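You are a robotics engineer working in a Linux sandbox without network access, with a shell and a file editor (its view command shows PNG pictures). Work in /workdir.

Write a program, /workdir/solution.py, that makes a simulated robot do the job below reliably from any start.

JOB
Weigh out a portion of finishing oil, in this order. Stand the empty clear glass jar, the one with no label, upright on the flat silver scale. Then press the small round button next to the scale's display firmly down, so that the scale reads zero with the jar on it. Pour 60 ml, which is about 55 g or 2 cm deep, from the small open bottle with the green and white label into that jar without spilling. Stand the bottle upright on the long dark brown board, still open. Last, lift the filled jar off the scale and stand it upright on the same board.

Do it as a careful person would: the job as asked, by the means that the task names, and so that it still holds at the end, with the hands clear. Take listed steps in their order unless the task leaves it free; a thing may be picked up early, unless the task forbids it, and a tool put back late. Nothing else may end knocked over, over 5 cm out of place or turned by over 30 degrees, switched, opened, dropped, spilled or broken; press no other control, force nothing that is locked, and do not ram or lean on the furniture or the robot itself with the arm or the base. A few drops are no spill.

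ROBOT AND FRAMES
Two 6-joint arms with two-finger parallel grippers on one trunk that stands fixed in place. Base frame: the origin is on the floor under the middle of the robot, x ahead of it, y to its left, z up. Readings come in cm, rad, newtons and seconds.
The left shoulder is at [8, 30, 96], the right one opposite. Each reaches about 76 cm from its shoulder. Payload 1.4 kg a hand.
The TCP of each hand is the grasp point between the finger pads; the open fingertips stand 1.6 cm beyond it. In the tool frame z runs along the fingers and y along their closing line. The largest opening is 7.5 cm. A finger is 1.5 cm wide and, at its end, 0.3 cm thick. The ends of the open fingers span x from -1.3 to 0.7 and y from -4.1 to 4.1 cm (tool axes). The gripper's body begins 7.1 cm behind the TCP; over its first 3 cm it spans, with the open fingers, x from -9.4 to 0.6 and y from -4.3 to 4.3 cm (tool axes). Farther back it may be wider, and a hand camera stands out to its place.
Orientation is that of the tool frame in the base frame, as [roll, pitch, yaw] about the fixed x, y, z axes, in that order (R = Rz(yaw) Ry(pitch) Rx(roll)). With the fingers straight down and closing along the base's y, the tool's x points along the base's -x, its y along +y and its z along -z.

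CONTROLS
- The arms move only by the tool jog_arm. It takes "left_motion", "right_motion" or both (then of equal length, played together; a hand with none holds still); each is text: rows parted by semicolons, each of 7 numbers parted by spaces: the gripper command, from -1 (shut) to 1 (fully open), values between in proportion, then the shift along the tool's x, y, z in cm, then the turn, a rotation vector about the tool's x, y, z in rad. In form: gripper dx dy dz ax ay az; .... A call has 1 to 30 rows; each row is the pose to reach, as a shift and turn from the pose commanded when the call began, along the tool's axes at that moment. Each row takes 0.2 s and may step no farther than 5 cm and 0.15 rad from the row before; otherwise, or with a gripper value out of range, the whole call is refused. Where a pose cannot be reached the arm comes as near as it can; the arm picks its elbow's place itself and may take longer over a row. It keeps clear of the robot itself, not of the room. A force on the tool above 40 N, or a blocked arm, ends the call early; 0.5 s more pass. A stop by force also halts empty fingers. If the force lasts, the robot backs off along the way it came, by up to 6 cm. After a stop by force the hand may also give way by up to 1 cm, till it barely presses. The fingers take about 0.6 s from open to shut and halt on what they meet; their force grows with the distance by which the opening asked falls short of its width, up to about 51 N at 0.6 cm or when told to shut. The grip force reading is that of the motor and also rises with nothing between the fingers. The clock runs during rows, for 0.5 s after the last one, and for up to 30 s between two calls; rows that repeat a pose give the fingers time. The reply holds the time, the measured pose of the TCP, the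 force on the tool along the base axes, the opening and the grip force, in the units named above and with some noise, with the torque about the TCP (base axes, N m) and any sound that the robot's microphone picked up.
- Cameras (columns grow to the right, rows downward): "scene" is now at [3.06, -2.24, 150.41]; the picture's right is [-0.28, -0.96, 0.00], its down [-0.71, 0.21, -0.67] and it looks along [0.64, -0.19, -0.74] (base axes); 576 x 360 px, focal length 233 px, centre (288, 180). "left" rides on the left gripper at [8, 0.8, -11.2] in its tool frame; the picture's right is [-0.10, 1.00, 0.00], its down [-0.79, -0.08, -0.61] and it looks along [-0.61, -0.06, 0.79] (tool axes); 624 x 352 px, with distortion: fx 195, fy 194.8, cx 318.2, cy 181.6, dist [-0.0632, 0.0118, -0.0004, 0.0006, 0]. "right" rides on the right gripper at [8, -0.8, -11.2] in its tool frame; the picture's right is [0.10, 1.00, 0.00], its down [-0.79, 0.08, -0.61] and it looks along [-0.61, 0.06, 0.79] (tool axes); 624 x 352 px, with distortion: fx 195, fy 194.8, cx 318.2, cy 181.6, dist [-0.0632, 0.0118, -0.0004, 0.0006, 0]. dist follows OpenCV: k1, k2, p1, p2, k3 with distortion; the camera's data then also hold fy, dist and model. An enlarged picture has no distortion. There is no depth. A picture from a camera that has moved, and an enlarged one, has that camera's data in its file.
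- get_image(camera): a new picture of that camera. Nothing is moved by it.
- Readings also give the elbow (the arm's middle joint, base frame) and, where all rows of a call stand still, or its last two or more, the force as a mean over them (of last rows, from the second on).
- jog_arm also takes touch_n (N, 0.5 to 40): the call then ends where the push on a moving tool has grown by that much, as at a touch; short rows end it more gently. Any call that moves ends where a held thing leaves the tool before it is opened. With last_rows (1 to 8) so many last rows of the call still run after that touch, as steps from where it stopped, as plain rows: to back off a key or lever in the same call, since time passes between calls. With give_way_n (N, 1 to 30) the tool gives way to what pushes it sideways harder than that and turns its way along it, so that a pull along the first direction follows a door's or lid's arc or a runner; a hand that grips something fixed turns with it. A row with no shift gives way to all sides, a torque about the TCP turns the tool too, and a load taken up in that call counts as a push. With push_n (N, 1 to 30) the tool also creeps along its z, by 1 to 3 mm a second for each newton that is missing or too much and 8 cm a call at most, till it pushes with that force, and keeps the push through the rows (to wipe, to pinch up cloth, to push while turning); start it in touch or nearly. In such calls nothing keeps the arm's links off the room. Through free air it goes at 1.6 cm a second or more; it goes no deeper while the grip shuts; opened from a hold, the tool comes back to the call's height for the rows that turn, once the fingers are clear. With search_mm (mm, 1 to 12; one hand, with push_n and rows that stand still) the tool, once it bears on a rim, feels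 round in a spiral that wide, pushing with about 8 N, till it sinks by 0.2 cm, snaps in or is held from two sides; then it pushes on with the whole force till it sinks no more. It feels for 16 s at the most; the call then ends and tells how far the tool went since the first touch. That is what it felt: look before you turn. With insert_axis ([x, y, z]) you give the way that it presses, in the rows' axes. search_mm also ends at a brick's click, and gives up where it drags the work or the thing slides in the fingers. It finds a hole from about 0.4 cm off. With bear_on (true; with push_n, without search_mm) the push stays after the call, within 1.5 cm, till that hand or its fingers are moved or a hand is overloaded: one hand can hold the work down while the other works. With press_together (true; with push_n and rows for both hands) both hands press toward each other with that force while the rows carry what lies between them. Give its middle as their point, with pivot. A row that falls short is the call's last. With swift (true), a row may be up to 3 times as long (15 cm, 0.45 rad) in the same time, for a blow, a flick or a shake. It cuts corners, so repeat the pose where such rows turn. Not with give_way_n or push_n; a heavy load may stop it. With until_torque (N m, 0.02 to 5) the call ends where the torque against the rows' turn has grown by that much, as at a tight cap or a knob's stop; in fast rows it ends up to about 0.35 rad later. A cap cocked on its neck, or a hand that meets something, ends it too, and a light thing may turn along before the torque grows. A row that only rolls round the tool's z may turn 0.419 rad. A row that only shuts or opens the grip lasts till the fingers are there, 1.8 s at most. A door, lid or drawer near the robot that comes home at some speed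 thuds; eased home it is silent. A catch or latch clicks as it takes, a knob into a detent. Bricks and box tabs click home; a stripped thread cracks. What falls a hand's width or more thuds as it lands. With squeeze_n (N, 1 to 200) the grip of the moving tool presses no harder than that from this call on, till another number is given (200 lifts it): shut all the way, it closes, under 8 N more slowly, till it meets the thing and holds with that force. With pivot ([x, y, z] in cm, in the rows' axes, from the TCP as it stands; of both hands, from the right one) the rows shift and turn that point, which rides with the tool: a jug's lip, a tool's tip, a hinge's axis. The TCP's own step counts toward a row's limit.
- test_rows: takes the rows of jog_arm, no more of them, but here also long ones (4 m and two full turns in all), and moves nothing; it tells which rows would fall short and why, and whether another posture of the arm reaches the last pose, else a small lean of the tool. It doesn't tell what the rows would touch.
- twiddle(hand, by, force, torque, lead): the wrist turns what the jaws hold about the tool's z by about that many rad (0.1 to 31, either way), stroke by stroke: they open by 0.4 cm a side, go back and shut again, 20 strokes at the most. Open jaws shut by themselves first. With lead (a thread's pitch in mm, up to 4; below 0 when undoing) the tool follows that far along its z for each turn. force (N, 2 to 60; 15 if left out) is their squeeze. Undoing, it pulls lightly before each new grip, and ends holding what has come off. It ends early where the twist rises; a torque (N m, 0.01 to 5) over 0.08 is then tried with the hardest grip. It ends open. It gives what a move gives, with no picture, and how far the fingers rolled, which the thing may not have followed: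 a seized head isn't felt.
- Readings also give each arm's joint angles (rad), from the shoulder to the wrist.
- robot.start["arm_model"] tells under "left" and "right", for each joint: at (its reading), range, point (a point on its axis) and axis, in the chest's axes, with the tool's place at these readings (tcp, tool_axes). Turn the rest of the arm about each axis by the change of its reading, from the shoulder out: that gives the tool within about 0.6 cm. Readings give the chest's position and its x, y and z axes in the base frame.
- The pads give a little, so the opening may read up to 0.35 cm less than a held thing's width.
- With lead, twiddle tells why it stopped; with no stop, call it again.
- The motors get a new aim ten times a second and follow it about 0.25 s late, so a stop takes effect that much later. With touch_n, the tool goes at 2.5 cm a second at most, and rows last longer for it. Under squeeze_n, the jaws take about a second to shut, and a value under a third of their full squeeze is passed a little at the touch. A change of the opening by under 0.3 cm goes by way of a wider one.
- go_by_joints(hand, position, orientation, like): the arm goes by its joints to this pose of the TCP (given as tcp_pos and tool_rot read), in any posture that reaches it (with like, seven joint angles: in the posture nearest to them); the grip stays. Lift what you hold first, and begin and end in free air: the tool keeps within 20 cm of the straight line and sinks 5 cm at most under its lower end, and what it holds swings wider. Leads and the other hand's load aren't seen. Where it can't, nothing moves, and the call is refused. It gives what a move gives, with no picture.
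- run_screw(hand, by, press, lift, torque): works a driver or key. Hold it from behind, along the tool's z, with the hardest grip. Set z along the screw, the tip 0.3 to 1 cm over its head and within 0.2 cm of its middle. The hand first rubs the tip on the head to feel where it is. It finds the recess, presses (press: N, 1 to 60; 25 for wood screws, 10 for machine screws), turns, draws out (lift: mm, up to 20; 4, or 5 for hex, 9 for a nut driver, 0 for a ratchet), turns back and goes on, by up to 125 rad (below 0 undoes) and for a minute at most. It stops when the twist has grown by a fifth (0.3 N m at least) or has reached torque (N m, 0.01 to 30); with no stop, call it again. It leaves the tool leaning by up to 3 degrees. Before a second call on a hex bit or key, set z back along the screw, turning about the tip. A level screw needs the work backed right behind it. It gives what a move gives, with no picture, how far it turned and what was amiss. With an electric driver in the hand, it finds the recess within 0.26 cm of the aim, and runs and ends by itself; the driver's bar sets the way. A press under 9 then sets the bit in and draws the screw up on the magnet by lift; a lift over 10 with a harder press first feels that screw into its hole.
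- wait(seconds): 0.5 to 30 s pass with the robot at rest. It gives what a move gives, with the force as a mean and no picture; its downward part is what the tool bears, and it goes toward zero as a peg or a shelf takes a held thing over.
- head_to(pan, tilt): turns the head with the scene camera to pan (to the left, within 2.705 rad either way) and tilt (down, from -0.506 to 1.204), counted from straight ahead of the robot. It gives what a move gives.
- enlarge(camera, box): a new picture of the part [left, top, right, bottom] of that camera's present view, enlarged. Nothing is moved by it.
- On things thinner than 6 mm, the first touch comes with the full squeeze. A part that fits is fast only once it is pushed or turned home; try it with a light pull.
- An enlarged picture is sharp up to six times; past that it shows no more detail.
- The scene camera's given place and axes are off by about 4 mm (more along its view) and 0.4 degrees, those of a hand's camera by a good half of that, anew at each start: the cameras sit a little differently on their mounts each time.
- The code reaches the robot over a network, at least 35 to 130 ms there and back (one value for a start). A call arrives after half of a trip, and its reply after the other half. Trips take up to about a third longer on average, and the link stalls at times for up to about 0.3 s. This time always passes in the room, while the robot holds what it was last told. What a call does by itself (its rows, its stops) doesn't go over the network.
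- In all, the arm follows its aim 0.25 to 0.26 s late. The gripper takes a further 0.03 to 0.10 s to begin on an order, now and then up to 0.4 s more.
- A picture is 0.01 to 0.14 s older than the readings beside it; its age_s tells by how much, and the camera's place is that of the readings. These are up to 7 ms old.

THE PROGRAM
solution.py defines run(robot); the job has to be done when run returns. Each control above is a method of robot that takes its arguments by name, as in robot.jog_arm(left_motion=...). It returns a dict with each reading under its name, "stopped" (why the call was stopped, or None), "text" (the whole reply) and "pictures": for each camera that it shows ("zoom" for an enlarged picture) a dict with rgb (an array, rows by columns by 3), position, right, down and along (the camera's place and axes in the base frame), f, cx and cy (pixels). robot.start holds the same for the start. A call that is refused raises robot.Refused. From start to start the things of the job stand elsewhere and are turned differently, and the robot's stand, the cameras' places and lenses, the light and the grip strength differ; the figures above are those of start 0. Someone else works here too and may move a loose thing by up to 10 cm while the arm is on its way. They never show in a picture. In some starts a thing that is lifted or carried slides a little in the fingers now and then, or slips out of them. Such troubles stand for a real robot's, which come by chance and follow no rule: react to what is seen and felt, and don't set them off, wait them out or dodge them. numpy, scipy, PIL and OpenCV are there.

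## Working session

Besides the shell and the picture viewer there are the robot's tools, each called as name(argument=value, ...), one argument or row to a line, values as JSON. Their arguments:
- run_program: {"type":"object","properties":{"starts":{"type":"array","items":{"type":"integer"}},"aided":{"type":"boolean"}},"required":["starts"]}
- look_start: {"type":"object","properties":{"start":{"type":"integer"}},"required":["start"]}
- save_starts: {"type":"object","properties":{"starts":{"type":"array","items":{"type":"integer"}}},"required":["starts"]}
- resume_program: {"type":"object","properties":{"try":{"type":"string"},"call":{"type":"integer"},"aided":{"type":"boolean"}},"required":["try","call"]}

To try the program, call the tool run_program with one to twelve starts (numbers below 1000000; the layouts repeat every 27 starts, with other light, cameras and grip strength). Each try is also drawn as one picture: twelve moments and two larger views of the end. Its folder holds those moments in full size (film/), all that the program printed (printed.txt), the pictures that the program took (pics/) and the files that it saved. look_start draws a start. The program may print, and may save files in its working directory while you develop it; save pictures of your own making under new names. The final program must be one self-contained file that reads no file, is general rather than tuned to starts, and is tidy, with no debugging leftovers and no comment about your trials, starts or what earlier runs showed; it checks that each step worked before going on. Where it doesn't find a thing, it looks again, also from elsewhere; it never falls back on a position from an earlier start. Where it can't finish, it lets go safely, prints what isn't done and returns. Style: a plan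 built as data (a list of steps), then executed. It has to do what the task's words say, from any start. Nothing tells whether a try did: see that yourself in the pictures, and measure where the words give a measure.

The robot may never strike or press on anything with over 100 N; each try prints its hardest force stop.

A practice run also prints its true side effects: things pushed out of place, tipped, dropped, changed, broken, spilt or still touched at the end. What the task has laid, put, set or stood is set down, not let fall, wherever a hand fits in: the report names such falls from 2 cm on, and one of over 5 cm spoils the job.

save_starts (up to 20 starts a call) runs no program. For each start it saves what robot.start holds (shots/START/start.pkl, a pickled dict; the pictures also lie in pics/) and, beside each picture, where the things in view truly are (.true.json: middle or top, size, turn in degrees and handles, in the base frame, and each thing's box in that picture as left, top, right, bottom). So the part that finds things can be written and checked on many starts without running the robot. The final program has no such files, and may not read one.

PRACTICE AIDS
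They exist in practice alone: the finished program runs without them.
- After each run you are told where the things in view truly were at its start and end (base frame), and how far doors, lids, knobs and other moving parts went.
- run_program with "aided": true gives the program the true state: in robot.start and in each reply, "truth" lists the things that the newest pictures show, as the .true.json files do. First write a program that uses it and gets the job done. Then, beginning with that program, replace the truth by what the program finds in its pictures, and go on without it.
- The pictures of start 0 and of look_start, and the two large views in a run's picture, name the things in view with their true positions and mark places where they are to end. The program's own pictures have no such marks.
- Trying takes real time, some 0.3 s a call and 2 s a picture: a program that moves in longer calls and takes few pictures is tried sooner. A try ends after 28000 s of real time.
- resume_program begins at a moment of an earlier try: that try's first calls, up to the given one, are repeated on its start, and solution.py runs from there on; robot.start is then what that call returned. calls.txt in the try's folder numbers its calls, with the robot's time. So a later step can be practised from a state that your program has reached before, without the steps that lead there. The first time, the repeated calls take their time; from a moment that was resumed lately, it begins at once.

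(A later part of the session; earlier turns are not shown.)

```bash
cd /workdir && ls && wc -l src/*.py && cat build.py && cat src/a_base.py
```

```text
build.py
d.sh
dev.py
exp
logs.py
mont.py
pics
replay.py
runs
shots
show.py
solution.py
src
start0
tmp
  241 src/a_base.py
  166 src/b_find.py
   43 src/c_display.py
  126 src/d_sense.py
  144 src/e_arm.py
  298 src/f_job.py
   32 src/z_plan.py
 1050 total
import glob,sys,re
src=''.join(open(f).read() for f in sorted(glob.glob('/workdir/src/*.py')))
if sys.argv[1:]==['final']:
    src=''.join(l for l in src.splitlines(True) if not re.match(r'\s*note\(',l) and not l.rstrip().endswith('# note'))
else:
    src+='''

import pickle, traceback
np.set_printoptions(precision=2,suppress=True,linewidth=200)
_n=[0]
def note(*a):
    with open('dbg.txt','a') as f: print(_n[0],*[round(float(x),2) if isinstance(x,(float,np.floating)) else x for x in a],file=f)
class _Spy:
    def __init__(s,r):
        s._r=r; s.start=r.start; s.Refused=r.Refused
        with open('log.pkl','ab') as f: pickle.dump((0,'start',{},r.start),f)
    def __getattr__(s,name):
        def call(**kw):
            r=getattr(s._r,name)(**kw); _n[0]+=1
            with open('log.pkl','ab') as f: pickle.dump((_n[0],name,kw,r),f)
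            if r.get('heard'): note('HEARD',r['heard'])
            return r
        return call
_run=run
def run(robot):
    try: _run(_Spy(robot))
    except Exception:
        note(traceback.format_exc()); print(traceback.format_exc().splitlines()[-1])
'''
open('/workdir/solution.py','w').write(src)
"""Weigh out a portion of finishing oil.

Lengths are in cm, angles in rad. Every place is given as the head camera sees it; each hand is
tied to that frame by matching its own pictures with the grain of the bench top.
"""
from collections import namedtuple
from copy import copy
from itertools import product

import cv2
import numpy as np
from scipy.spatial.transform import Rotation

DEG = np.pi / 180
UP = np.array([0.0, 0.0, 1.0])
SIDE = {"left": 1, "right": -1}

PORTION_G = 55
BENCH_Z = 88.0
SCALE_SIZE = (22.0, 17.0, 1.8)
BOARD_SIZE = (32.0, 9.8, 1.2)
# Parts of the scale, from the middle of its top: x away from the display, y to the left.
PAN_AT = np.array([1.8, 0.0, 0.0])
BUTTON_AT = np.array([-8.6, -5.5, 0.3])
DISPLAY_AT = np.array([-8.5, 0.0, 0.0])
DISPLAY_SIZE = (2.45, 6.0)


class Trouble(Exception):
    """A step did not work out; it may be tried again."""


class GiveUp(Exception):
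    """The job cannot be finished."""


# ---------------------------------------------------------------- geometry

def rot(vector):
    return cv2.Rodrigues(np.asarray(vector, float))[0]


def rot_vector(matrix):
    return Rotation.from_matrix(matrix).as_rotvec()


def norm(v):
    return np.linalg.norm(v, axis=-1)


def unit(v):
    return v / norm(v)[..., None]


def heading(angle):
    return np.array([np.cos(angle), np.sin(angle), 0.0])


def bearing(v):
    return np.arctan2(v[1], v[0])


def aim(azimuth, dip):
    """Tool axes with the fingers pointing along azimuth, dip below level, and closing level."""
    return rot(UP * azimuth) @ rot([0, np.pi / 2 + dip, 0])


def spread(half, step):
    n = int(round(half / step))
    return np.arange(-n, n + 1) * step


def plane(middle, half_x, half_y, step):
    """A level grid of points, laid out like a picture from above with +x at the top."""
    x, y = np.meshgrid(-spread(half_x, step), -spread(half_y, step), indexing="ij")
    return np.stack([x, y, 0 * x], -1) + middle


def arc(radius, height, first=-180, last=180, count=24):
    a = (first + (np.arange(count) + 0.5) * (last - first) / count) * DEG
    return np.stack([radius * np.cos(a), radius * np.sin(a), height + 0 * a], -1)


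class Pose(namedtuple("Pose", "p R")):
    def __matmul__(self, other):
        return Pose(self.p + self.R @ other.p, self.R @ other.R)

    def inverse(self):
        return Pose(-self.R.T @ self.p, self.R.T)

    def apply(self, points):
        return np.asarray(points, float) @ self.R.T + self.p

    def local(self, points):
        return (np.asarray(points, float) - self.p) @ self.R

    def shifted(self, by):
        return Pose(self.p + by, self.R)

    def nudged(self, change):
        """The pose after a shift and a turn, given as six numbers."""
        return Pose(self.p + change[:3], rot(change[3:]) @ self.R)

    def change_to(self, other):
        return np.r_[other.p - self.p, rot_vector(other.R @ self.R.T)]


def standing(p, yaw=0.0):
    return Pose(np.array(p, float), rot(UP * yaw))


def subdivide(poses, shift, turn):
    """The poses along a broken line, after its first, no farther apart than shift and turn."""
    out = []
    for a, b in zip(poses, poses[1:]):
        change = a.change_to(b)
        n = int(max(norm(change[:3]) / shift, norm(change[3:]) / turn)) + 1
        out += [a.nudged(change * (i + 1) / n) for i in range(n)]
    return out


def linearise(function, x):
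    """A function's value at x, and its slopes along the last axis."""
    value = function(x)
    return value, np.stack([(function(x + 1e-3 * e) - value) / 1e-3 for e in np.eye(len(x))], -1)


class Kinematics:
    """Closed-form kinematics of one arm: swing, shoulder, elbow, wrist pitch, wrist yaw, roll."""

    STUB, UPPER, FORE, WRIST = 2.0, 26.4, 25.24, 7.41
    TOOL = np.array([4.39, 0.0, 16.63])
    LOW = np.array([-1.5, -1.0, 0.32, -1.2, -1.4, -2.0])
    HIGH = np.array([1.5, 1.95, 2.65, 1.7, 1.4, 2.0])
    STIFFNESS = np.array([80.0, 80.0, 80.0, 40.0, 10.0, 10.0]) * 100

    def __init__(self, side):
        self.root = np.array([6.0, 30.0 * side, 96.0])

    def chain(self, q):
        """Shoulder, elbow and the two wrist points."""
        out, ahead = [], heading(q[0])
        at = self.root + self.STUB * ahead
        for length, angle in zip((0, self.UPPER, self.FORE, self.WRIST), np.cumsum([0, *q[1:4]])):
            at = at + length * (np.sin(angle) * ahead + np.cos(angle) * UP)
            out.append(at)
        return out

    def forward(self, q):
        axes = rot(UP * q[0]) @ rot([0, sum(q[1:4]), 0]) @ rot([q[4], 0, 0]) @ rot(UP * q[5])
        return Pose(self.chain(q)[3] + axes @ self.TOOL, axes)

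    def inverse(self, pose):
        """Joint angles for a pose; beyond the reach, those of the stretched arm."""
        wrist = pose.apply(-self.TOOL) - self.root
        swing = bearing(wrist)
        m = rot(-UP * swing) @ pose.R
        pitch = np.arctan2(m[0, 2], m[2, 2]) % (2 * np.pi)
        out = norm(wrist[:2]) - self.STUB - self.WRIST * np.sin(pitch)
        up = wrist[2] - self.WRIST * np.cos(pitch)
        a, b = self.UPPER, self.FORE
        elbow = np.arccos(np.clip((out * out + up * up - a * a - b * b) / (2 * a * b), -1, 1))
        shoulder = np.arctan2(out, up) - np.arctan2(b * np.sin(elbow), a + b * np.cos(elbow))
        return np.array([swing, shoulder, elbow, pitch - shoulder - elbow,
                         -np.arcsin(np.clip(m[1, 2], -1, 1)), np.arctan2(m[1, 0], m[1, 1])])

    def allows(self, q):
        return bool(np.all(q > self.LOW) and np.all(q < self.HIGH))

    def sag(self, q, weight):
        """How far each joint has to be driven ahead to bear a weight (N) at the TCP."""
        tool, points = self.forward(q), self.chain(q)
        across = heading(q[0] + np.pi / 2)
        axes = [UP, across, across, across, (tool.R @ rot(-UP * q[5]))[:, 0], tool.R[:, 2]]
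        levers = tool.p - np.array([self.root, *points, points[3]])
        return np.sum(np.cross(levers, weight * UP) * axes, 1) / self.STIFFNESS


# ---------------------------------------------------------------- pictures

def blur(image, sigma):
    return cv2.GaussianBlur(image, (0, 0), sigma)


def disc(radius):
    size = 2 * int(radius) + 1
    return cv2.getStructuringElement(cv2.MORPH_ELLIPSE, (size, size))


def pick(image, pixels):
    pixels = np.clip(pixels, -1e4, 1e4).astype(np.float32)
    return cv2.remap(image, pixels, None, cv2.INTER_LINEAR, borderMode=cv2.BORDER_REPLICATE)


class View:
    """A picture together with its camera."""

    def __init__(self, picture):
        self.log = np.log(np.asarray(picture["rgb"], np.float32) + 12)
        u, _, vt = np.linalg.svd(np.stack([picture[k] for k in ("right", "down", "along")], 1))
        self.pose = Pose(np.array(picture["position"], float), u @ vt)
        self.focal = np.array([picture["f"], picture.get("fy", picture["f"])], float)
        self.centre = np.array([picture["cx"], picture["cy"]]) - 0.5
        self.size = np.array(self.log.shape[1::-1])
        self.distortion = picture.get("dist")

    def project(self, points):
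        local = self.pose.local(points)
        depth = np.maximum(local[..., 2], 0.1)
        x, y = local[..., 0] / depth, local[..., 1] / depth
        if self.distortion is not None:
            k1, k2, p1, p2, k3 = self.distortion
            r = x * x + y * y
            gain = 1 + r * (k1 + r * (k2 + r * k3))
            x, y = (x * gain + 2 * p1 * x * y + p2 * (r + 2 * x * x),
                    y * gain + p1 * (r + 2 * y * y) + 2 * p2 * x * y)
        return np.stack([x, y], -1) * self.focal + self.centre

    def shows(self, points):
        uv = self.project(points)
        return np.all((uv >= 0) & (uv <= self.size - 1), -1)

    def sample(self, points):
        """The picture at a two-dimensional array of points in space."""
        return pick(self.log, self.project(points))

    def pixels_per_cm(self, point):
        return self.focal[0] / max(self.pose.local(point)[2], 5.0)


def mosaic(views, points):
    """Several views laid onto a grid of points, and the mask of what they cover."""
    image = np.zeros(points.shape, np.float32)
    seen = np.zeros(points.shape[:2], bool)
    for view in views:
        inside = view.shows(points)
        image[inside] = view.sample(points)[inside]
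        seen |= inside
    return image, seen
```

```bash
cd /workdir && cat src/b_find.py
```

```text
# ---------------------------------------------------------------- finding flat things

def scale_colour(tint):
    blue = tint[..., 2] - tint[..., 0]
    return (blue > 0.11) & (blue < 0.6) & (tint[..., 1] > -0.9)


def board_colour(tint):
    red = tint[..., 0] - tint[..., 1]
    return (tint[..., 1] < -0.3) & (red > 0.08) & (red < 0.45) & (tint[..., 1] > tint[..., 2] + 0.03)


def fit_rectangle(view, pose, size, reach):
    """Move a rectangle onto the colour edges within reach of its sides; also the share that fits."""
    offsets = spread(reach, 0.04)
    feet, normals = [], []
    for axis, sign in product((0, 1), (1, -1)):
        for along in np.linspace(-0.38, 0.38, 14) * size[1 - axis]:
            normals.append(sign * np.eye(3)[axis])
            feet.append(normals[-1] * size[axis] / 2 + along * np.eye(3)[1 - axis])
    feet, normals = np.array(feet), np.array(normals)
    lines = feet[:, None] + offsets[:, None] * normals[:, None]
    strips = [view.sample(pose.apply(lines + s * np.cross(UP, normals)[:, None]))
              for s in spread(0.02 * min(size[:2]), 0.01 * min(size[:2]))]
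    slope = np.gradient(cv2.blur(np.mean(strips, 0), (3, 1)), axis=1)
    found = offsets[np.argmax(norm(slope - 0.75 * slope.mean(-1, keepdims=True)), 1)]
    design = np.c_[normals[:, :2], np.cross(feet, normals)[:, 2], np.abs(normals[:, :2])]
    weights = np.ones(len(found))
    for width in (0.5, 0.3, 0.2, 0.1, 0.1, 0.1):
        x = np.linalg.lstsq(design * weights[:, None], found * weights, rcond=None)[0]
        miss = design @ x - found
        weights = 1 / (1 + (miss / width) ** 2)
    return pose @ standing([x[0], x[1], 0], x[2]), np.mean(np.abs(miss) < 0.15)


def find_slab(view, size, colour):
    """The pose of the top of a flat box of that size and colour on the bench, or None."""
    cell = 0.4
    points = plane([63, 0, BENCH_Z + size[2]], 40, 56, cell)
    image, seen = view.sample(points), view.shows(points)
    bright = seen & (image[..., 1] > np.median(image[seen][:, 1]))
    mask = (colour(blur(image, 0.8) - np.median(image[bright], 0)) & seen).astype(np.float32)
    half = norm(np.array(size[:2])) / 2 + 2
    stencil, best = plane(np.zeros(3), half, half, cell), (0.55, None)
    for yaw in spread(60 * DEG, 3 * DEG):
        beyond = np.max(np.abs(stencil @ rot(UP * yaw))[..., :2] - np.array(size[:2]) / 2, -1)
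        inside, border = beyond < 0, (beyond > 0) & (beyond < 1.5)
        score = cv2.filter2D(mask, -1, inside / inside.sum() - 0.5 * border / border.sum(),
                             borderType=cv2.BORDER_CONSTANT)
        if score.max() > best[0]:
            best = score.max(), standing(points.reshape(-1, 3)[score.argmax()], yaw)
    return best[1] and fit_rectangle(view, best[1], size, 1.2)[0]


def find_button(view, near):
    """The top of the dark round button within 2 cm of a place, or None."""
    cell = 0.04
    points = plane(near, 3.4, 3.4, cell)
    grey = cv2.morphologyEx(view.sample(points).mean(2), cv2.MORPH_OPEN, disc(0.3 / cell))
    spot = -(norm(plane(np.zeros(3), 1.4, 1.4, cell)) < 0.92).astype(np.float32)
    _, best, _, (col, row) = cv2.minMaxLoc(cv2.matchTemplate(grey, spot, cv2.TM_CCOEFF_NORMED))
    note("button", best)
    return points[row + len(spot) // 2, col + len(spot) // 2] if best > 0.75 else None


# ---------------------------------------------------------------- finding round things

def flank(radius, low, high):
    return np.array([[0.0, radius, z] for z in np.linspace(low, high, 8)])


def cue_strength(image, pixels, cue, gap):
    """How much each row of pixels runs along a dark line, along an edge or over oil, from 0 to 1."""
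    on = pick(image, pixels)
    if cue == "oil":
        value = (on[..., 0] - on[..., 1] - 0.35) / 0.2
    else:
        across = gap * unit(np.gradient(pixels, axis=1)[..., ::-1] * [1, -1] + 1e-6)
        one, other = pick(image, pixels + across), pick(image, pixels - across)
        if cue == "line":
            value = (np.minimum(one[..., 1], other[..., 1]) - on[..., 1]) / 0.3
        else:
            value = norm(one - other) / 0.6
    return np.clip(value, 0, 1).mean(1)


class Vessel:
    """A round container. Its parts are given from the middle of its foot, z along the axis.

    outline: pairs of radius and height.
    marks: the cues by which a picture shows it, each on a curve, with x toward the camera.
    grips: how far past the axis, how high and how steeply (degrees) to hold it, the best first.
    """

    def __init__(self, name, outline, marks, sure, weight, grips, grip_width):
        self.name, self.marks, self.sure, self.weight, self.grip_width = name, marks, sure, weight, grip_width
        self.grips = [Pose(np.array([deep, 0, high]), aim(0, dip * DEG)) for deep, high, dip in grips]
        self.radius, self.height = np.max(outline, 0)
        self.surface = np.concatenate([arc(r, z, count=16) for r, z in outline])
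        self.foot = None

    def scores(self, view, feet, soft=0.05):
        """How well the picture shows the vessel upright at each of these places, from 0 to 1."""
        scale = view.pixels_per_cm(feet.mean(0))
        image, totals = blur(view.log, max(0.6, soft * scale)), []
        for some in np.array_split(feet, len(feet) // 4000 + 1):
            side = unit(np.cross(UP, view.pose.p - some))
            frames = np.stack([np.cross(side, UP), side, UP + 0 * side], 1)
            values = [cue_strength(image, view.project(some[:, None] + curve @ frames), cue, (0.2 + soft) * scale)
                      for cue, curve in self.marks]
            totals.append(np.exp(np.mean(np.log(np.array(values) + 0.01), 0)))
        return np.concatenate(totals)

    def search(self, view, feet):
        """Where the upright vessel's foot is, near one of the given places; None if it is not there."""
        feet = feet[view.shows(feet + UP) & view.shows(feet + UP * self.height * 0.8)]
        if not len(feet):
            return None
        rough = self.scores(view, feet, soft=0.12)
        best, place = 0.0, None
        for _ in range(5):
            peak = feet[rough.argmax()]
            rough[norm(feet - peak) < 0.7] = 0
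            close = plane(peak, 0.44, 0.44, 0.04).reshape(-1, 3)
            fine = self.scores(view, close)
            if fine.max() > best:
                best, place = fine.max(), close[fine.argmax()]
        note("search", self.name, place, best)
        return place if best > self.sure else None

    def mirror_axis(self, view):
        """The sideways shift from the known place to the line about which the vessel looks symmetric."""
        cell = 0.04
        side = unit(np.cross(UP, self.foot - view.pose.p))
        across, up = np.meshgrid(spread(self.radius + 1.2, cell), np.arange(0, self.height, cell))
        front = blur(view.sample(self.foot + across[..., None] * side + up[..., None] * UP), 1.5)
        slope = np.clip(np.gradient(front, axis=1), -0.03, 0.03)
        shifts = spread(1.0, cell)
        windows = [slope[:, i:i + slope.shape[1] - len(shifts) + 1] for i in range(len(shifts))]
        alike = [-np.sum(w * w[:, ::-1]) / (np.sum(w * w) + 1e-6) for w in windows]
        note("mirror", self.name, shifts[np.argmax(alike)], max(alike))
        return shifts[np.argmax(alike)] * side


BOTTLE_RING = arc(1.42, 14.15)


def make_jar():
    marks = [("line", arc(3.3, 6.3, -110, 0, 12)), ("line", arc(3.3, 6.3, 0, 110, 12)),
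             ("line", arc(3.45, 5.3, -90, 90, 16)), ("line", arc(3.2, 5.3, 110, 250, 12)),
             ("line", arc(3.5, 0.5, -75, 75, 16))]
    outline = [(3.4, 0.0), (3.7, 1.0), (3.7, 3.0), (3.7, 4.7), (3.55, 6.4)]
    grips = [(-0.3, 5.95, dip) for dip in (35, 30, 26, 23, 20)]
    return Vessel("jar", outline, marks, sure=0.28, weight=1.35, grips=grips, grip_width=7.05)


def make_bottle():
    marks = [*(("line", part) for part in np.split(BOTTLE_RING, 3)),
             ("oil", np.r_[arc(2.5, 1.0, -70, 70, 7), arc(2.5, 1.6, -70, 70, 7)]),
             ("edge", flank(2.8, 1.5, 9.0)), ("edge", flank(-2.8, 1.5, 9.0))]
    outline = [(2.8, z) for z in (0, 2.5, 5, 7.5, 9, 10.3)]
    outline += [(2.45, 11.5), (1.9, 12.7), (1.55, 14.0), (1.2, 15.0), (1.2, 15.8)]
    grips = [(0.5, 7.9, 20), (0.5, 7.9, 27), (0.2, 8.6, 14), (-0.2, 9.3, 9)]
    return Vessel("bottle", outline, marks, sure=0.33, weight=2.0, grips=grips, grip_width=5.4)
```

```bash
cd /workdir && cat src/c_display.py src/d_sense.py
```

```text
# ---------------------------------------------------------------- reading the display

GLYPHS = """
..-+--.. ...--... ...---.. ..-++-.. ....---. .------. ...---.. ------+- ..-++-.. ..----.. .-+#+-++
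.+####+. .-###-.. .+####+. .+####+. ...-###. -######- .-####+. +######+ .#####+. .+####+. -#######
-##--##- -####-.. -##++##- +##-+##- ...####. -##----. .##++##- --+++##+ +##--##+ -##++##- +##..###
+#+..+#+ ++-##-.. -#+..+#+ -+-..##+ ..+###+. -##..... -##..+-. ....-##. +##..##+ +#+..##+ ##+..+##
+#+..+#+ ...##-.. .....##+ ....-##- .-#+-##. -##+#+-. +#+-+-.. ....##-. -##--##- +#+..+#+ ##+..+##
##+..+#+ ...##-.. ....+##. ..-###-. .##--##. +######- +######. ...+#+.. .+####+. -##--##+ ##+..+##
+#+..+#+ ...##-.. ...###-. ..-####- +#-.-#+. -++--##+ +##--##- ...##-.. -##++##- .######+ +##--###
+#+..+#+ ...##-.. .-###-.. .....+#+ ##+++##+ .....+## +#+..+#+ ..+##... +#+..+#+ ..-+-+#+ -#######
-#+..##+ ...##-.. .##+.... +#+..+## ######## ++-..+#+ +##..+#+ ..##+... ##+..+## .-+..##- .-++-+##
-##++##. ---##+-. +##++++- +##++##+ --..+##. +##++##- -##++##- .-##-... +##--##+ -##++##. -++..##+
.+####-. +######+ +######+ .+#####. ....-##. .+####+. .+####+. .-##-... .#####+. .+####-. -######-
..-+-... ------+. -------- ..----.. .....--. ..-+--.. ..----.. ..-+.... ...---.. ..---... .-+#++-.
"""


def read_grams(view, display):
    """The number on the display at that pose, or None where it is not plainly legible."""
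    cell, pitch = 0.14 / 3, 25
    grey = blur(view.sample(display.apply(plane(np.zeros(3), 1.9, 5.0, cell)))[..., 1], 1.0)
    words = GLYPHS.split()
    fits = []
    for i in range(11):
        ink = np.array([[".-+#".index(c) for c in word] for word in words[i::11]], np.float32)
        fits.append(cv2.matchTemplate(grey, cv2.resize(-ink, None, fx=3, fy=3), cv2.TM_CCOEFF_NORMED))
    fits = np.array(fits)
    fits[10, :, :fits.shape[2] // 2] = 0
    _, best, _, (col, row) = cv2.minMaxLoc(fits[10])
    note("g", round(best, 2), col, row)
    if best < 0.7:
        return None
    digits = ""
    for place in col - 38 - pitch * np.arange(3):
        scores = fits[:10, max(row - 11, 0):max(row - 3, 1), max(place - 4, 0):place + 7].max((1, 2))
        note("digit", scores.argmax(), np.sort(scores)[-2:])
        if scores.max() < 0.72:
            break
        digits = str(scores.argmax()) + digits
    return int(digits) if digits else None


# ---------------------------------------------------------------- the robot's senses

class Link:
    """The robot's controls, with its newest readings."""

    def __init__(self, robot):
        self.robot, self.readings = robot, robot.start

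    def call(self, control, **arguments):
        try:
            reply = getattr(self.robot, control)(**arguments)
        except self.robot.Refused as refusal:
            raise Trouble(f"{control} was refused: {refusal}") from refusal
        if "left_tcp_pos" in reply:
            self.readings = reply
        return reply

    def picture(self, camera):
        return View(self.call("get_image", camera=camera)["pictures"][camera])

    def enlarged(self, camera, whole, pixel, factor):
        size = np.round(whole.size / factor)
        corner = np.round(np.clip(pixel - size / 2, 0, whole.size - size))
        box = [int(v) for v in (*corner, *(corner + size))]
        return View(self.call("enlarge", camera=camera, box=box)["pictures"]["zoom"])


class Head:
    PAN, TILT, SURVEY_FOCAL = -0.1, 0.85, 880.0

    def __init__(self, link):
        self.link, self.whole = link, None

    def turn(self, by=0.0):
        self.link.call("head_to", pan=self.PAN + by, tilt=self.TILT)
        self.link.call("wait", seconds=0.5)
        self.whole = self.link.picture("scene")

    def close_up(self, point, width=36.0):
        factor = self.whole.size[0] / (width * self.whole.pixels_per_cm(point))
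        return self.link.enlarged("scene", self.whole, self.whole.project(point), min(factor, 6))

    def survey(self):
        """One large sharp view of the bench, joined from six enlarged pictures."""
        factor = self.SURVEY_FOCAL / self.whole.focal[0]
        tiles = [self.link.enlarged("scene", self.whole, self.whole.centre + np.array(at) / factor, factor)
                 for at in product((-564, 564, 0), (-174, 174))]
        joined = copy(tiles[0])
        joined.size = np.array([1660, 700])
        joined.centre, joined.focal = joined.size / 2, np.full(2, self.SURVEY_FOCAL)
        rays = (np.stack(np.meshgrid(*map(np.arange, joined.size)), -1) - joined.centre) / joined.focal
        joined.log = mosaic(tiles, joined.pose.apply(80 * np.insert(rays, 2, 1, -1)))[0]
        return joined


class BenchGrain:
    """The pattern of the bench top as the head saw it; it tells where a hand's camera really is."""

    CELL, HALF = 0.15, 13

    def __init__(self, survey):
        self.points = plane([66, -3, BENCH_Z], 38, 66, self.CELL)
        self.grain = self.pattern(survey, survey.shows(self.points))[0]

    def pattern(self, view, usable):
        image = view.sample(self.points)
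        grey, green = 0.7 * image[..., 2] + 0.3 * image[..., 1], blur(image[..., 1], 1.5)
        if usable.any():
            usable = usable & (green > np.percentile(green[usable], 75) - 0.27)
        mask = usable.astype(np.float32)
        fine, coarse = (blur(grey * mask, s) / (blur(mask, s) + 1e-4) for s in (1.3, 6))
        return np.clip(fine - coarse, -0.08, 0.08) * mask, mask

    def matches(self, view, reach):
        """Points of the bench, and the pixels at which the view shows them."""
        rays = self.points - view.pose.p
        sharp = norm(rays) ** 2 < 0.8 * view.focal[0] * np.abs(rays[..., 2])
        grain, mask = self.pattern(view, view.shows(self.points) & sharp)
        half, wide = self.HALF, self.HALF + reach
        whole = cv2.blur(mask, (2 * half + 1,) * 2)[wide:-wide:11, wide:-wide:11] > 0.93
        true, seen = [], []
        for i, j in np.argwhere(whole) * 11 + wide:
            fit = cv2.matchTemplate(self.grain[i - wide:i + wide + 1, j - wide:j + wide + 1],
                                    grain[i - half:i + half + 1, j - half:j + half + 1], cv2.TM_CCOEFF_NORMED)
            _, best, _, (col, row) = cv2.minMaxLoc(fit)
            if best > 0.5 and 0 < row < 2 * reach and 0 < col < 2 * reach:
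                before, after = fit[[row - 1, row], [col, col - 1]], fit[[row + 1, row], [col, col + 1]]
                peak = np.array([row, col]) + 0.5 * (before - after) / (before + after - 2 * best - 1e-6)
                true.append(self.points[i, j] - self.CELL * np.append(peak - reach, 0))
                seen.append(self.points[i, j])
        return np.reshape(true, (-1, 3)), view.project(np.reshape(seen, (-1, 3)))

    def register(self, view, doubt):
        """The shift and turn of the camera that fit the grain, and their covariance; or None.

        doubt is their covariance before the picture.
        """
        trial, root = copy(view), np.linalg.cholesky(doubt)
        chance, x = np.random.default_rng(0), np.zeros(6)

        def moved(by):
            trial.pose = view.pose.nudged(root @ by)
            return trial

        for reach, limit in ((30, 3.0), (10, 1.5), (5, 1.0)):
            points, pixels = self.matches(moved(x), reach)
            if len(points) < 12:
                return None
            miss, slopes = linearise(lambda by: moved(by).project(points) - pixels, x)
            drawn = chance.integers(len(points), size=(600, 3))
            a, b = slopes[drawn].reshape(-1, 6, 6), miss[drawn].reshape(-1, 6, 1)
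            steps = -np.linalg.solve(a.mT @ a + np.eye(6), a.mT @ b + x[:, None])[..., 0]
            agree = norm(miss + np.einsum("mij,nj->nmi", slopes, steps)) < limit
            x = x + steps[agree.sum(1).argmax()]
            for _ in range(6):
                miss, slopes = linearise(lambda by: moved(by).project(points) - pixels, x)
                weights = 1 / (1 + (norm(miss) / limit) ** 2) ** 2
                firmness = np.einsum("m,mij,mik->jk", weights, slopes, slopes) + np.eye(6)
                x = x - np.linalg.solve(firmness, np.einsum("m,mij,mi->j", weights, slopes, miss) + x)
        fitting = np.sum(norm(miss) < 0.6)
        note("register", len(points), fitting, np.median(norm(miss)).round(2), "chi", norm(x).round(1), (root @ x)[:3], (root @ x)[3:] / DEG)
        if fitting < max(15, 0.5 * len(points)) or norm(x) > 6:
            return None
        return root @ x, root @ np.linalg.inv(firmness) @ root.T
```

```bash
cd /workdir && cat src/e_arm.py
```

```text
# ---------------------------------------------------------------- an arm

class Arm:
    """One arm with its gripper and camera. It takes and gives true poses, not those that it reads."""

    # How far friction keeps each joint behind its order.
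    DRAG = np.array([0.0025, 0.013, 0.006, 0.006, 0.0035, 0.0035])
    # Usual size of the errors: of the six joints, then shift, turn and stretch of the head's frame.
    ERROR_SIZES = np.repeat([0.015, 0.04, 0.8, 0.007, 0.01], [3, 3, 3, 3, 1])
    UNEXPLAINED = np.diag(np.repeat([0.1, 0.003], 3) ** 2)
    MIDDLE = np.array([60.0, 0.0, BENCH_Z])
    # In the tool's axes: the body with wrist and camera, and the corners of a shut finger.
    BODY = np.array([*product((0.6, -4.4, -9.4), (-4.3, 0, 4.3), (-7.1, -10)),
                     *product((-0.9, -7.9), (-3.5, 3.5), (-14, -18, -22, -26)),
                     *product((6.7, 9.3), (-2, 2), (-11.2,))])
    FINGER = np.array([*product((0.7, -1.3), (0.35,), (1.6,)), *product((0.7, -3.5), (1.9,), (-3,)),
                       *product((0.7, -2.5, -5.6, -8.8), (0.7, 2.55), (-5, -7))])

    def __init__(self, link, hand):
        self.link, self.hand, self.side = link, hand, SIDE[hand]
        self.kinematics = Kinematics(self.side)
        self.errors, self.doubt = np.zeros(13), np.eye(13)
        self.sense, self.jaws = np.zeros(6), 1.0
        self.held, self.grip = None, None
        self.order = self.order_for(self.joints())
        self.whole = View(link.robot.start["pictures"][hand])
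        self.mount = self.order.inverse() @ self.whole.pose
        self.rest = Pose(np.array([37.0, 52 * self.side, 110]), aim(35 * DEG * self.side, 35 * DEG))

    def reading(self, name):
        return self.link.readings[f"{self.hand}_{name}"]

    def joints(self):
        axes = Rotation.from_euler("xyz", self.reading("tool_rot")).as_matrix()
        return self.kinematics.inverse(Pose(np.array(self.reading("tcp_pos")), axes))

    def pose(self, part=standing([0, 0, 0]), errors=None):
        """Where the tool, or a part given in its axes, is now."""
        e = self.ERROR_SIZES * (self.errors if errors is None else errors)
        p, axes = self.kinematics.forward(self.joints() + e[:6]) @ part
        return Pose(self.MIDDLE + e[6:9], rot(e[9:12])) @ Pose((p - self.MIDDLE) * (1 + e[12]), axes)

    def joints_for(self, pose):
        e = self.ERROR_SIZES * self.errors
        p, axes = Pose(self.MIDDLE + e[6:9], rot(e[9:12])).inverse() @ pose
        return self.kinematics.inverse(Pose(self.MIDDLE + p / (1 + e[12]), axes)) - e[:6]

    def reaches(self, pose):
        return self.kinematics.allows(self.joints_for(pose))

    def outline(self):
        half = self.held.grip_width / 2 if self.held else 1.88 * (self.jaws + 1)
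        finger = self.FINGER + [0, half, 0]
        return np.r_[self.BODY, finger, finger * [1, -1, 1]]

    def facing(self, point):
        return bearing(point - self.kinematics.root)

    def order_for(self, q):
        """The pose to order so that the soft, dragging joints come to rest at q."""
        weight = self.held.weight if self.held else 0.0
        return self.kinematics.forward(q + self.sense * self.DRAG + self.kinematics.sag(q, weight))

    def play(self, orders, **options):
        rows = subdivide([self.order, *orders], 4.5, 0.13)
        for first in range(0, len(rows), 30):
            back, part = self.order.inverse(), rows[first:first + 30]
            numbers = [(self.jaws, *(back @ row).p, *rot_vector((back @ row).R)) for row in part]
            text = "; ".join(" ".join(f"{v:.4f}" for v in row) for row in numbers)
            reply = self.link.call("jog_arm", **{f"{self.hand}_motion": text}, **options)
            self.order = part[-1]
            why = reply["stopped"] or next((key for key in reply if "out of reach" in key), None)
            if why:
                self.sense = np.zeros(6)
                self.order = self.order_for(self.joints())
                raise Trouble(f"the {self.hand} arm was stopped: {why}")

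    def go(self, *poses, pace=1.0, touching=False):
        """Move through the poses. Unless it is touching something, what it falls short is made up next time."""
        path = [self.pose()] + subdivide([self.pose(), *poses], 3.0 * pace, 0.11 * pace)
        if not touching:
            path[-1:] = subdivide(path[-2:], 0.8 * pace, 0.03 * pace)
        q, orders = self.joints(), []
        for wanted in map(self.joints_for, path[1:]):
            moving = np.abs(wanted - q) > 0.2 * self.DRAG
            self.sense = np.where(moving, np.sign(wanted - q), self.sense)
            q = np.where(moving, wanted, q)
            orders.append(self.order_for(wanted))
        self.play(orders + orders[-1:])
        note("go", self.hand, poses[-1].p, "off", self.pose().p - poses[-1].p, poses[-1].change_to(self.pose())[3:] / DEG, "w", self.reading("gripper_width"), "F", self.reading("wrist_force"))
        if not touching:
            self.order = self.order_for(self.joints())

    def settle(self, pose, within):
        """Go on correcting until the tool is that near to the pose along each of its axes."""
        for _ in range(6):
            if np.all(np.abs(pose.local(self.pose().p)) < within):
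                return
            self.go(pose, pace=0.3)

    def set_jaws(self, value, **options):
        self.jaws = value
        self.play([self.order] * 6, **options)

    def look(self, toward=None, factor=1.0):
        """A picture from the hand's camera; an enlarged one if a point to look toward is given."""
        self.whole.pose = self.pose(self.mount)
        if toward is None:
            view = self.link.picture(self.hand)
        else:
            view = self.link.enlarged(self.hand, self.whole, self.whole.project(toward), factor)
        view.pose = self.whole.pose
        return view

    def take_bearings(self, bench, view=None):
        """Learn the errors of the readings from a look at the bench; tells whether that worked."""
        view = view or self.look()
        slopes = linearise(lambda e: view.pose.change_to(self.pose(self.mount, e)), self.errors)[1]
        before = slopes @ self.doubt @ slopes.T + self.UNEXPLAINED
        found = bench.register(view, before)
        if found:
            gain = self.doubt @ slopes.T @ np.linalg.inv(before)
            self.errors = self.errors + gain @ found[0]
            self.doubt = self.doubt - gain @ (before - found[1]) @ gain.T
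        return bool(found)

    def find_fingertips(self, views):
        """Correct the camera's place on the hand by the outline of the open fingers."""
        view = copy(views[0])
        view.pose = self.mount
        grey = blur(np.max([v.log.mean(2) for v in views], 0), 0.7)
        grey = np.exp(np.minimum(grey, np.percentile(grey, 45)))
        z = np.linspace(-1.0, 1.2, 8)
        edge = np.r_[np.c_[0.6 + 0 * z, 4.32 - 0.18 * z, z], np.c_[0.68 * z - 1.8, 3.76 + 0 * z, z],
                     [[0.6, 3.86, 1.46]] * 3]
        outward = 0.08 * np.repeat([[0, 1, 0], [0, -1, 0], [0, 0, 2]], [8, 8, 3], 0)
        edge, outward = (np.r_[a, a * [1, -1, 1]] for a in (edge, outward))
        shifts = np.array(list(product(spread(0.7, 0.04), spread(0.7, 0.04), spread(0.7, 0.1)))) @ view.pose.R.T
        light, dark = (pick(grey, view.project(edge + s * outward - shifts[:, None])).mean(1) for s in (1, -1))
        shift = shifts[np.argmax(light - dark)]
        note("fingertips", self.hand, shift, np.max(light - dark))
        self.mount = self.mount.shifted(shift)
```

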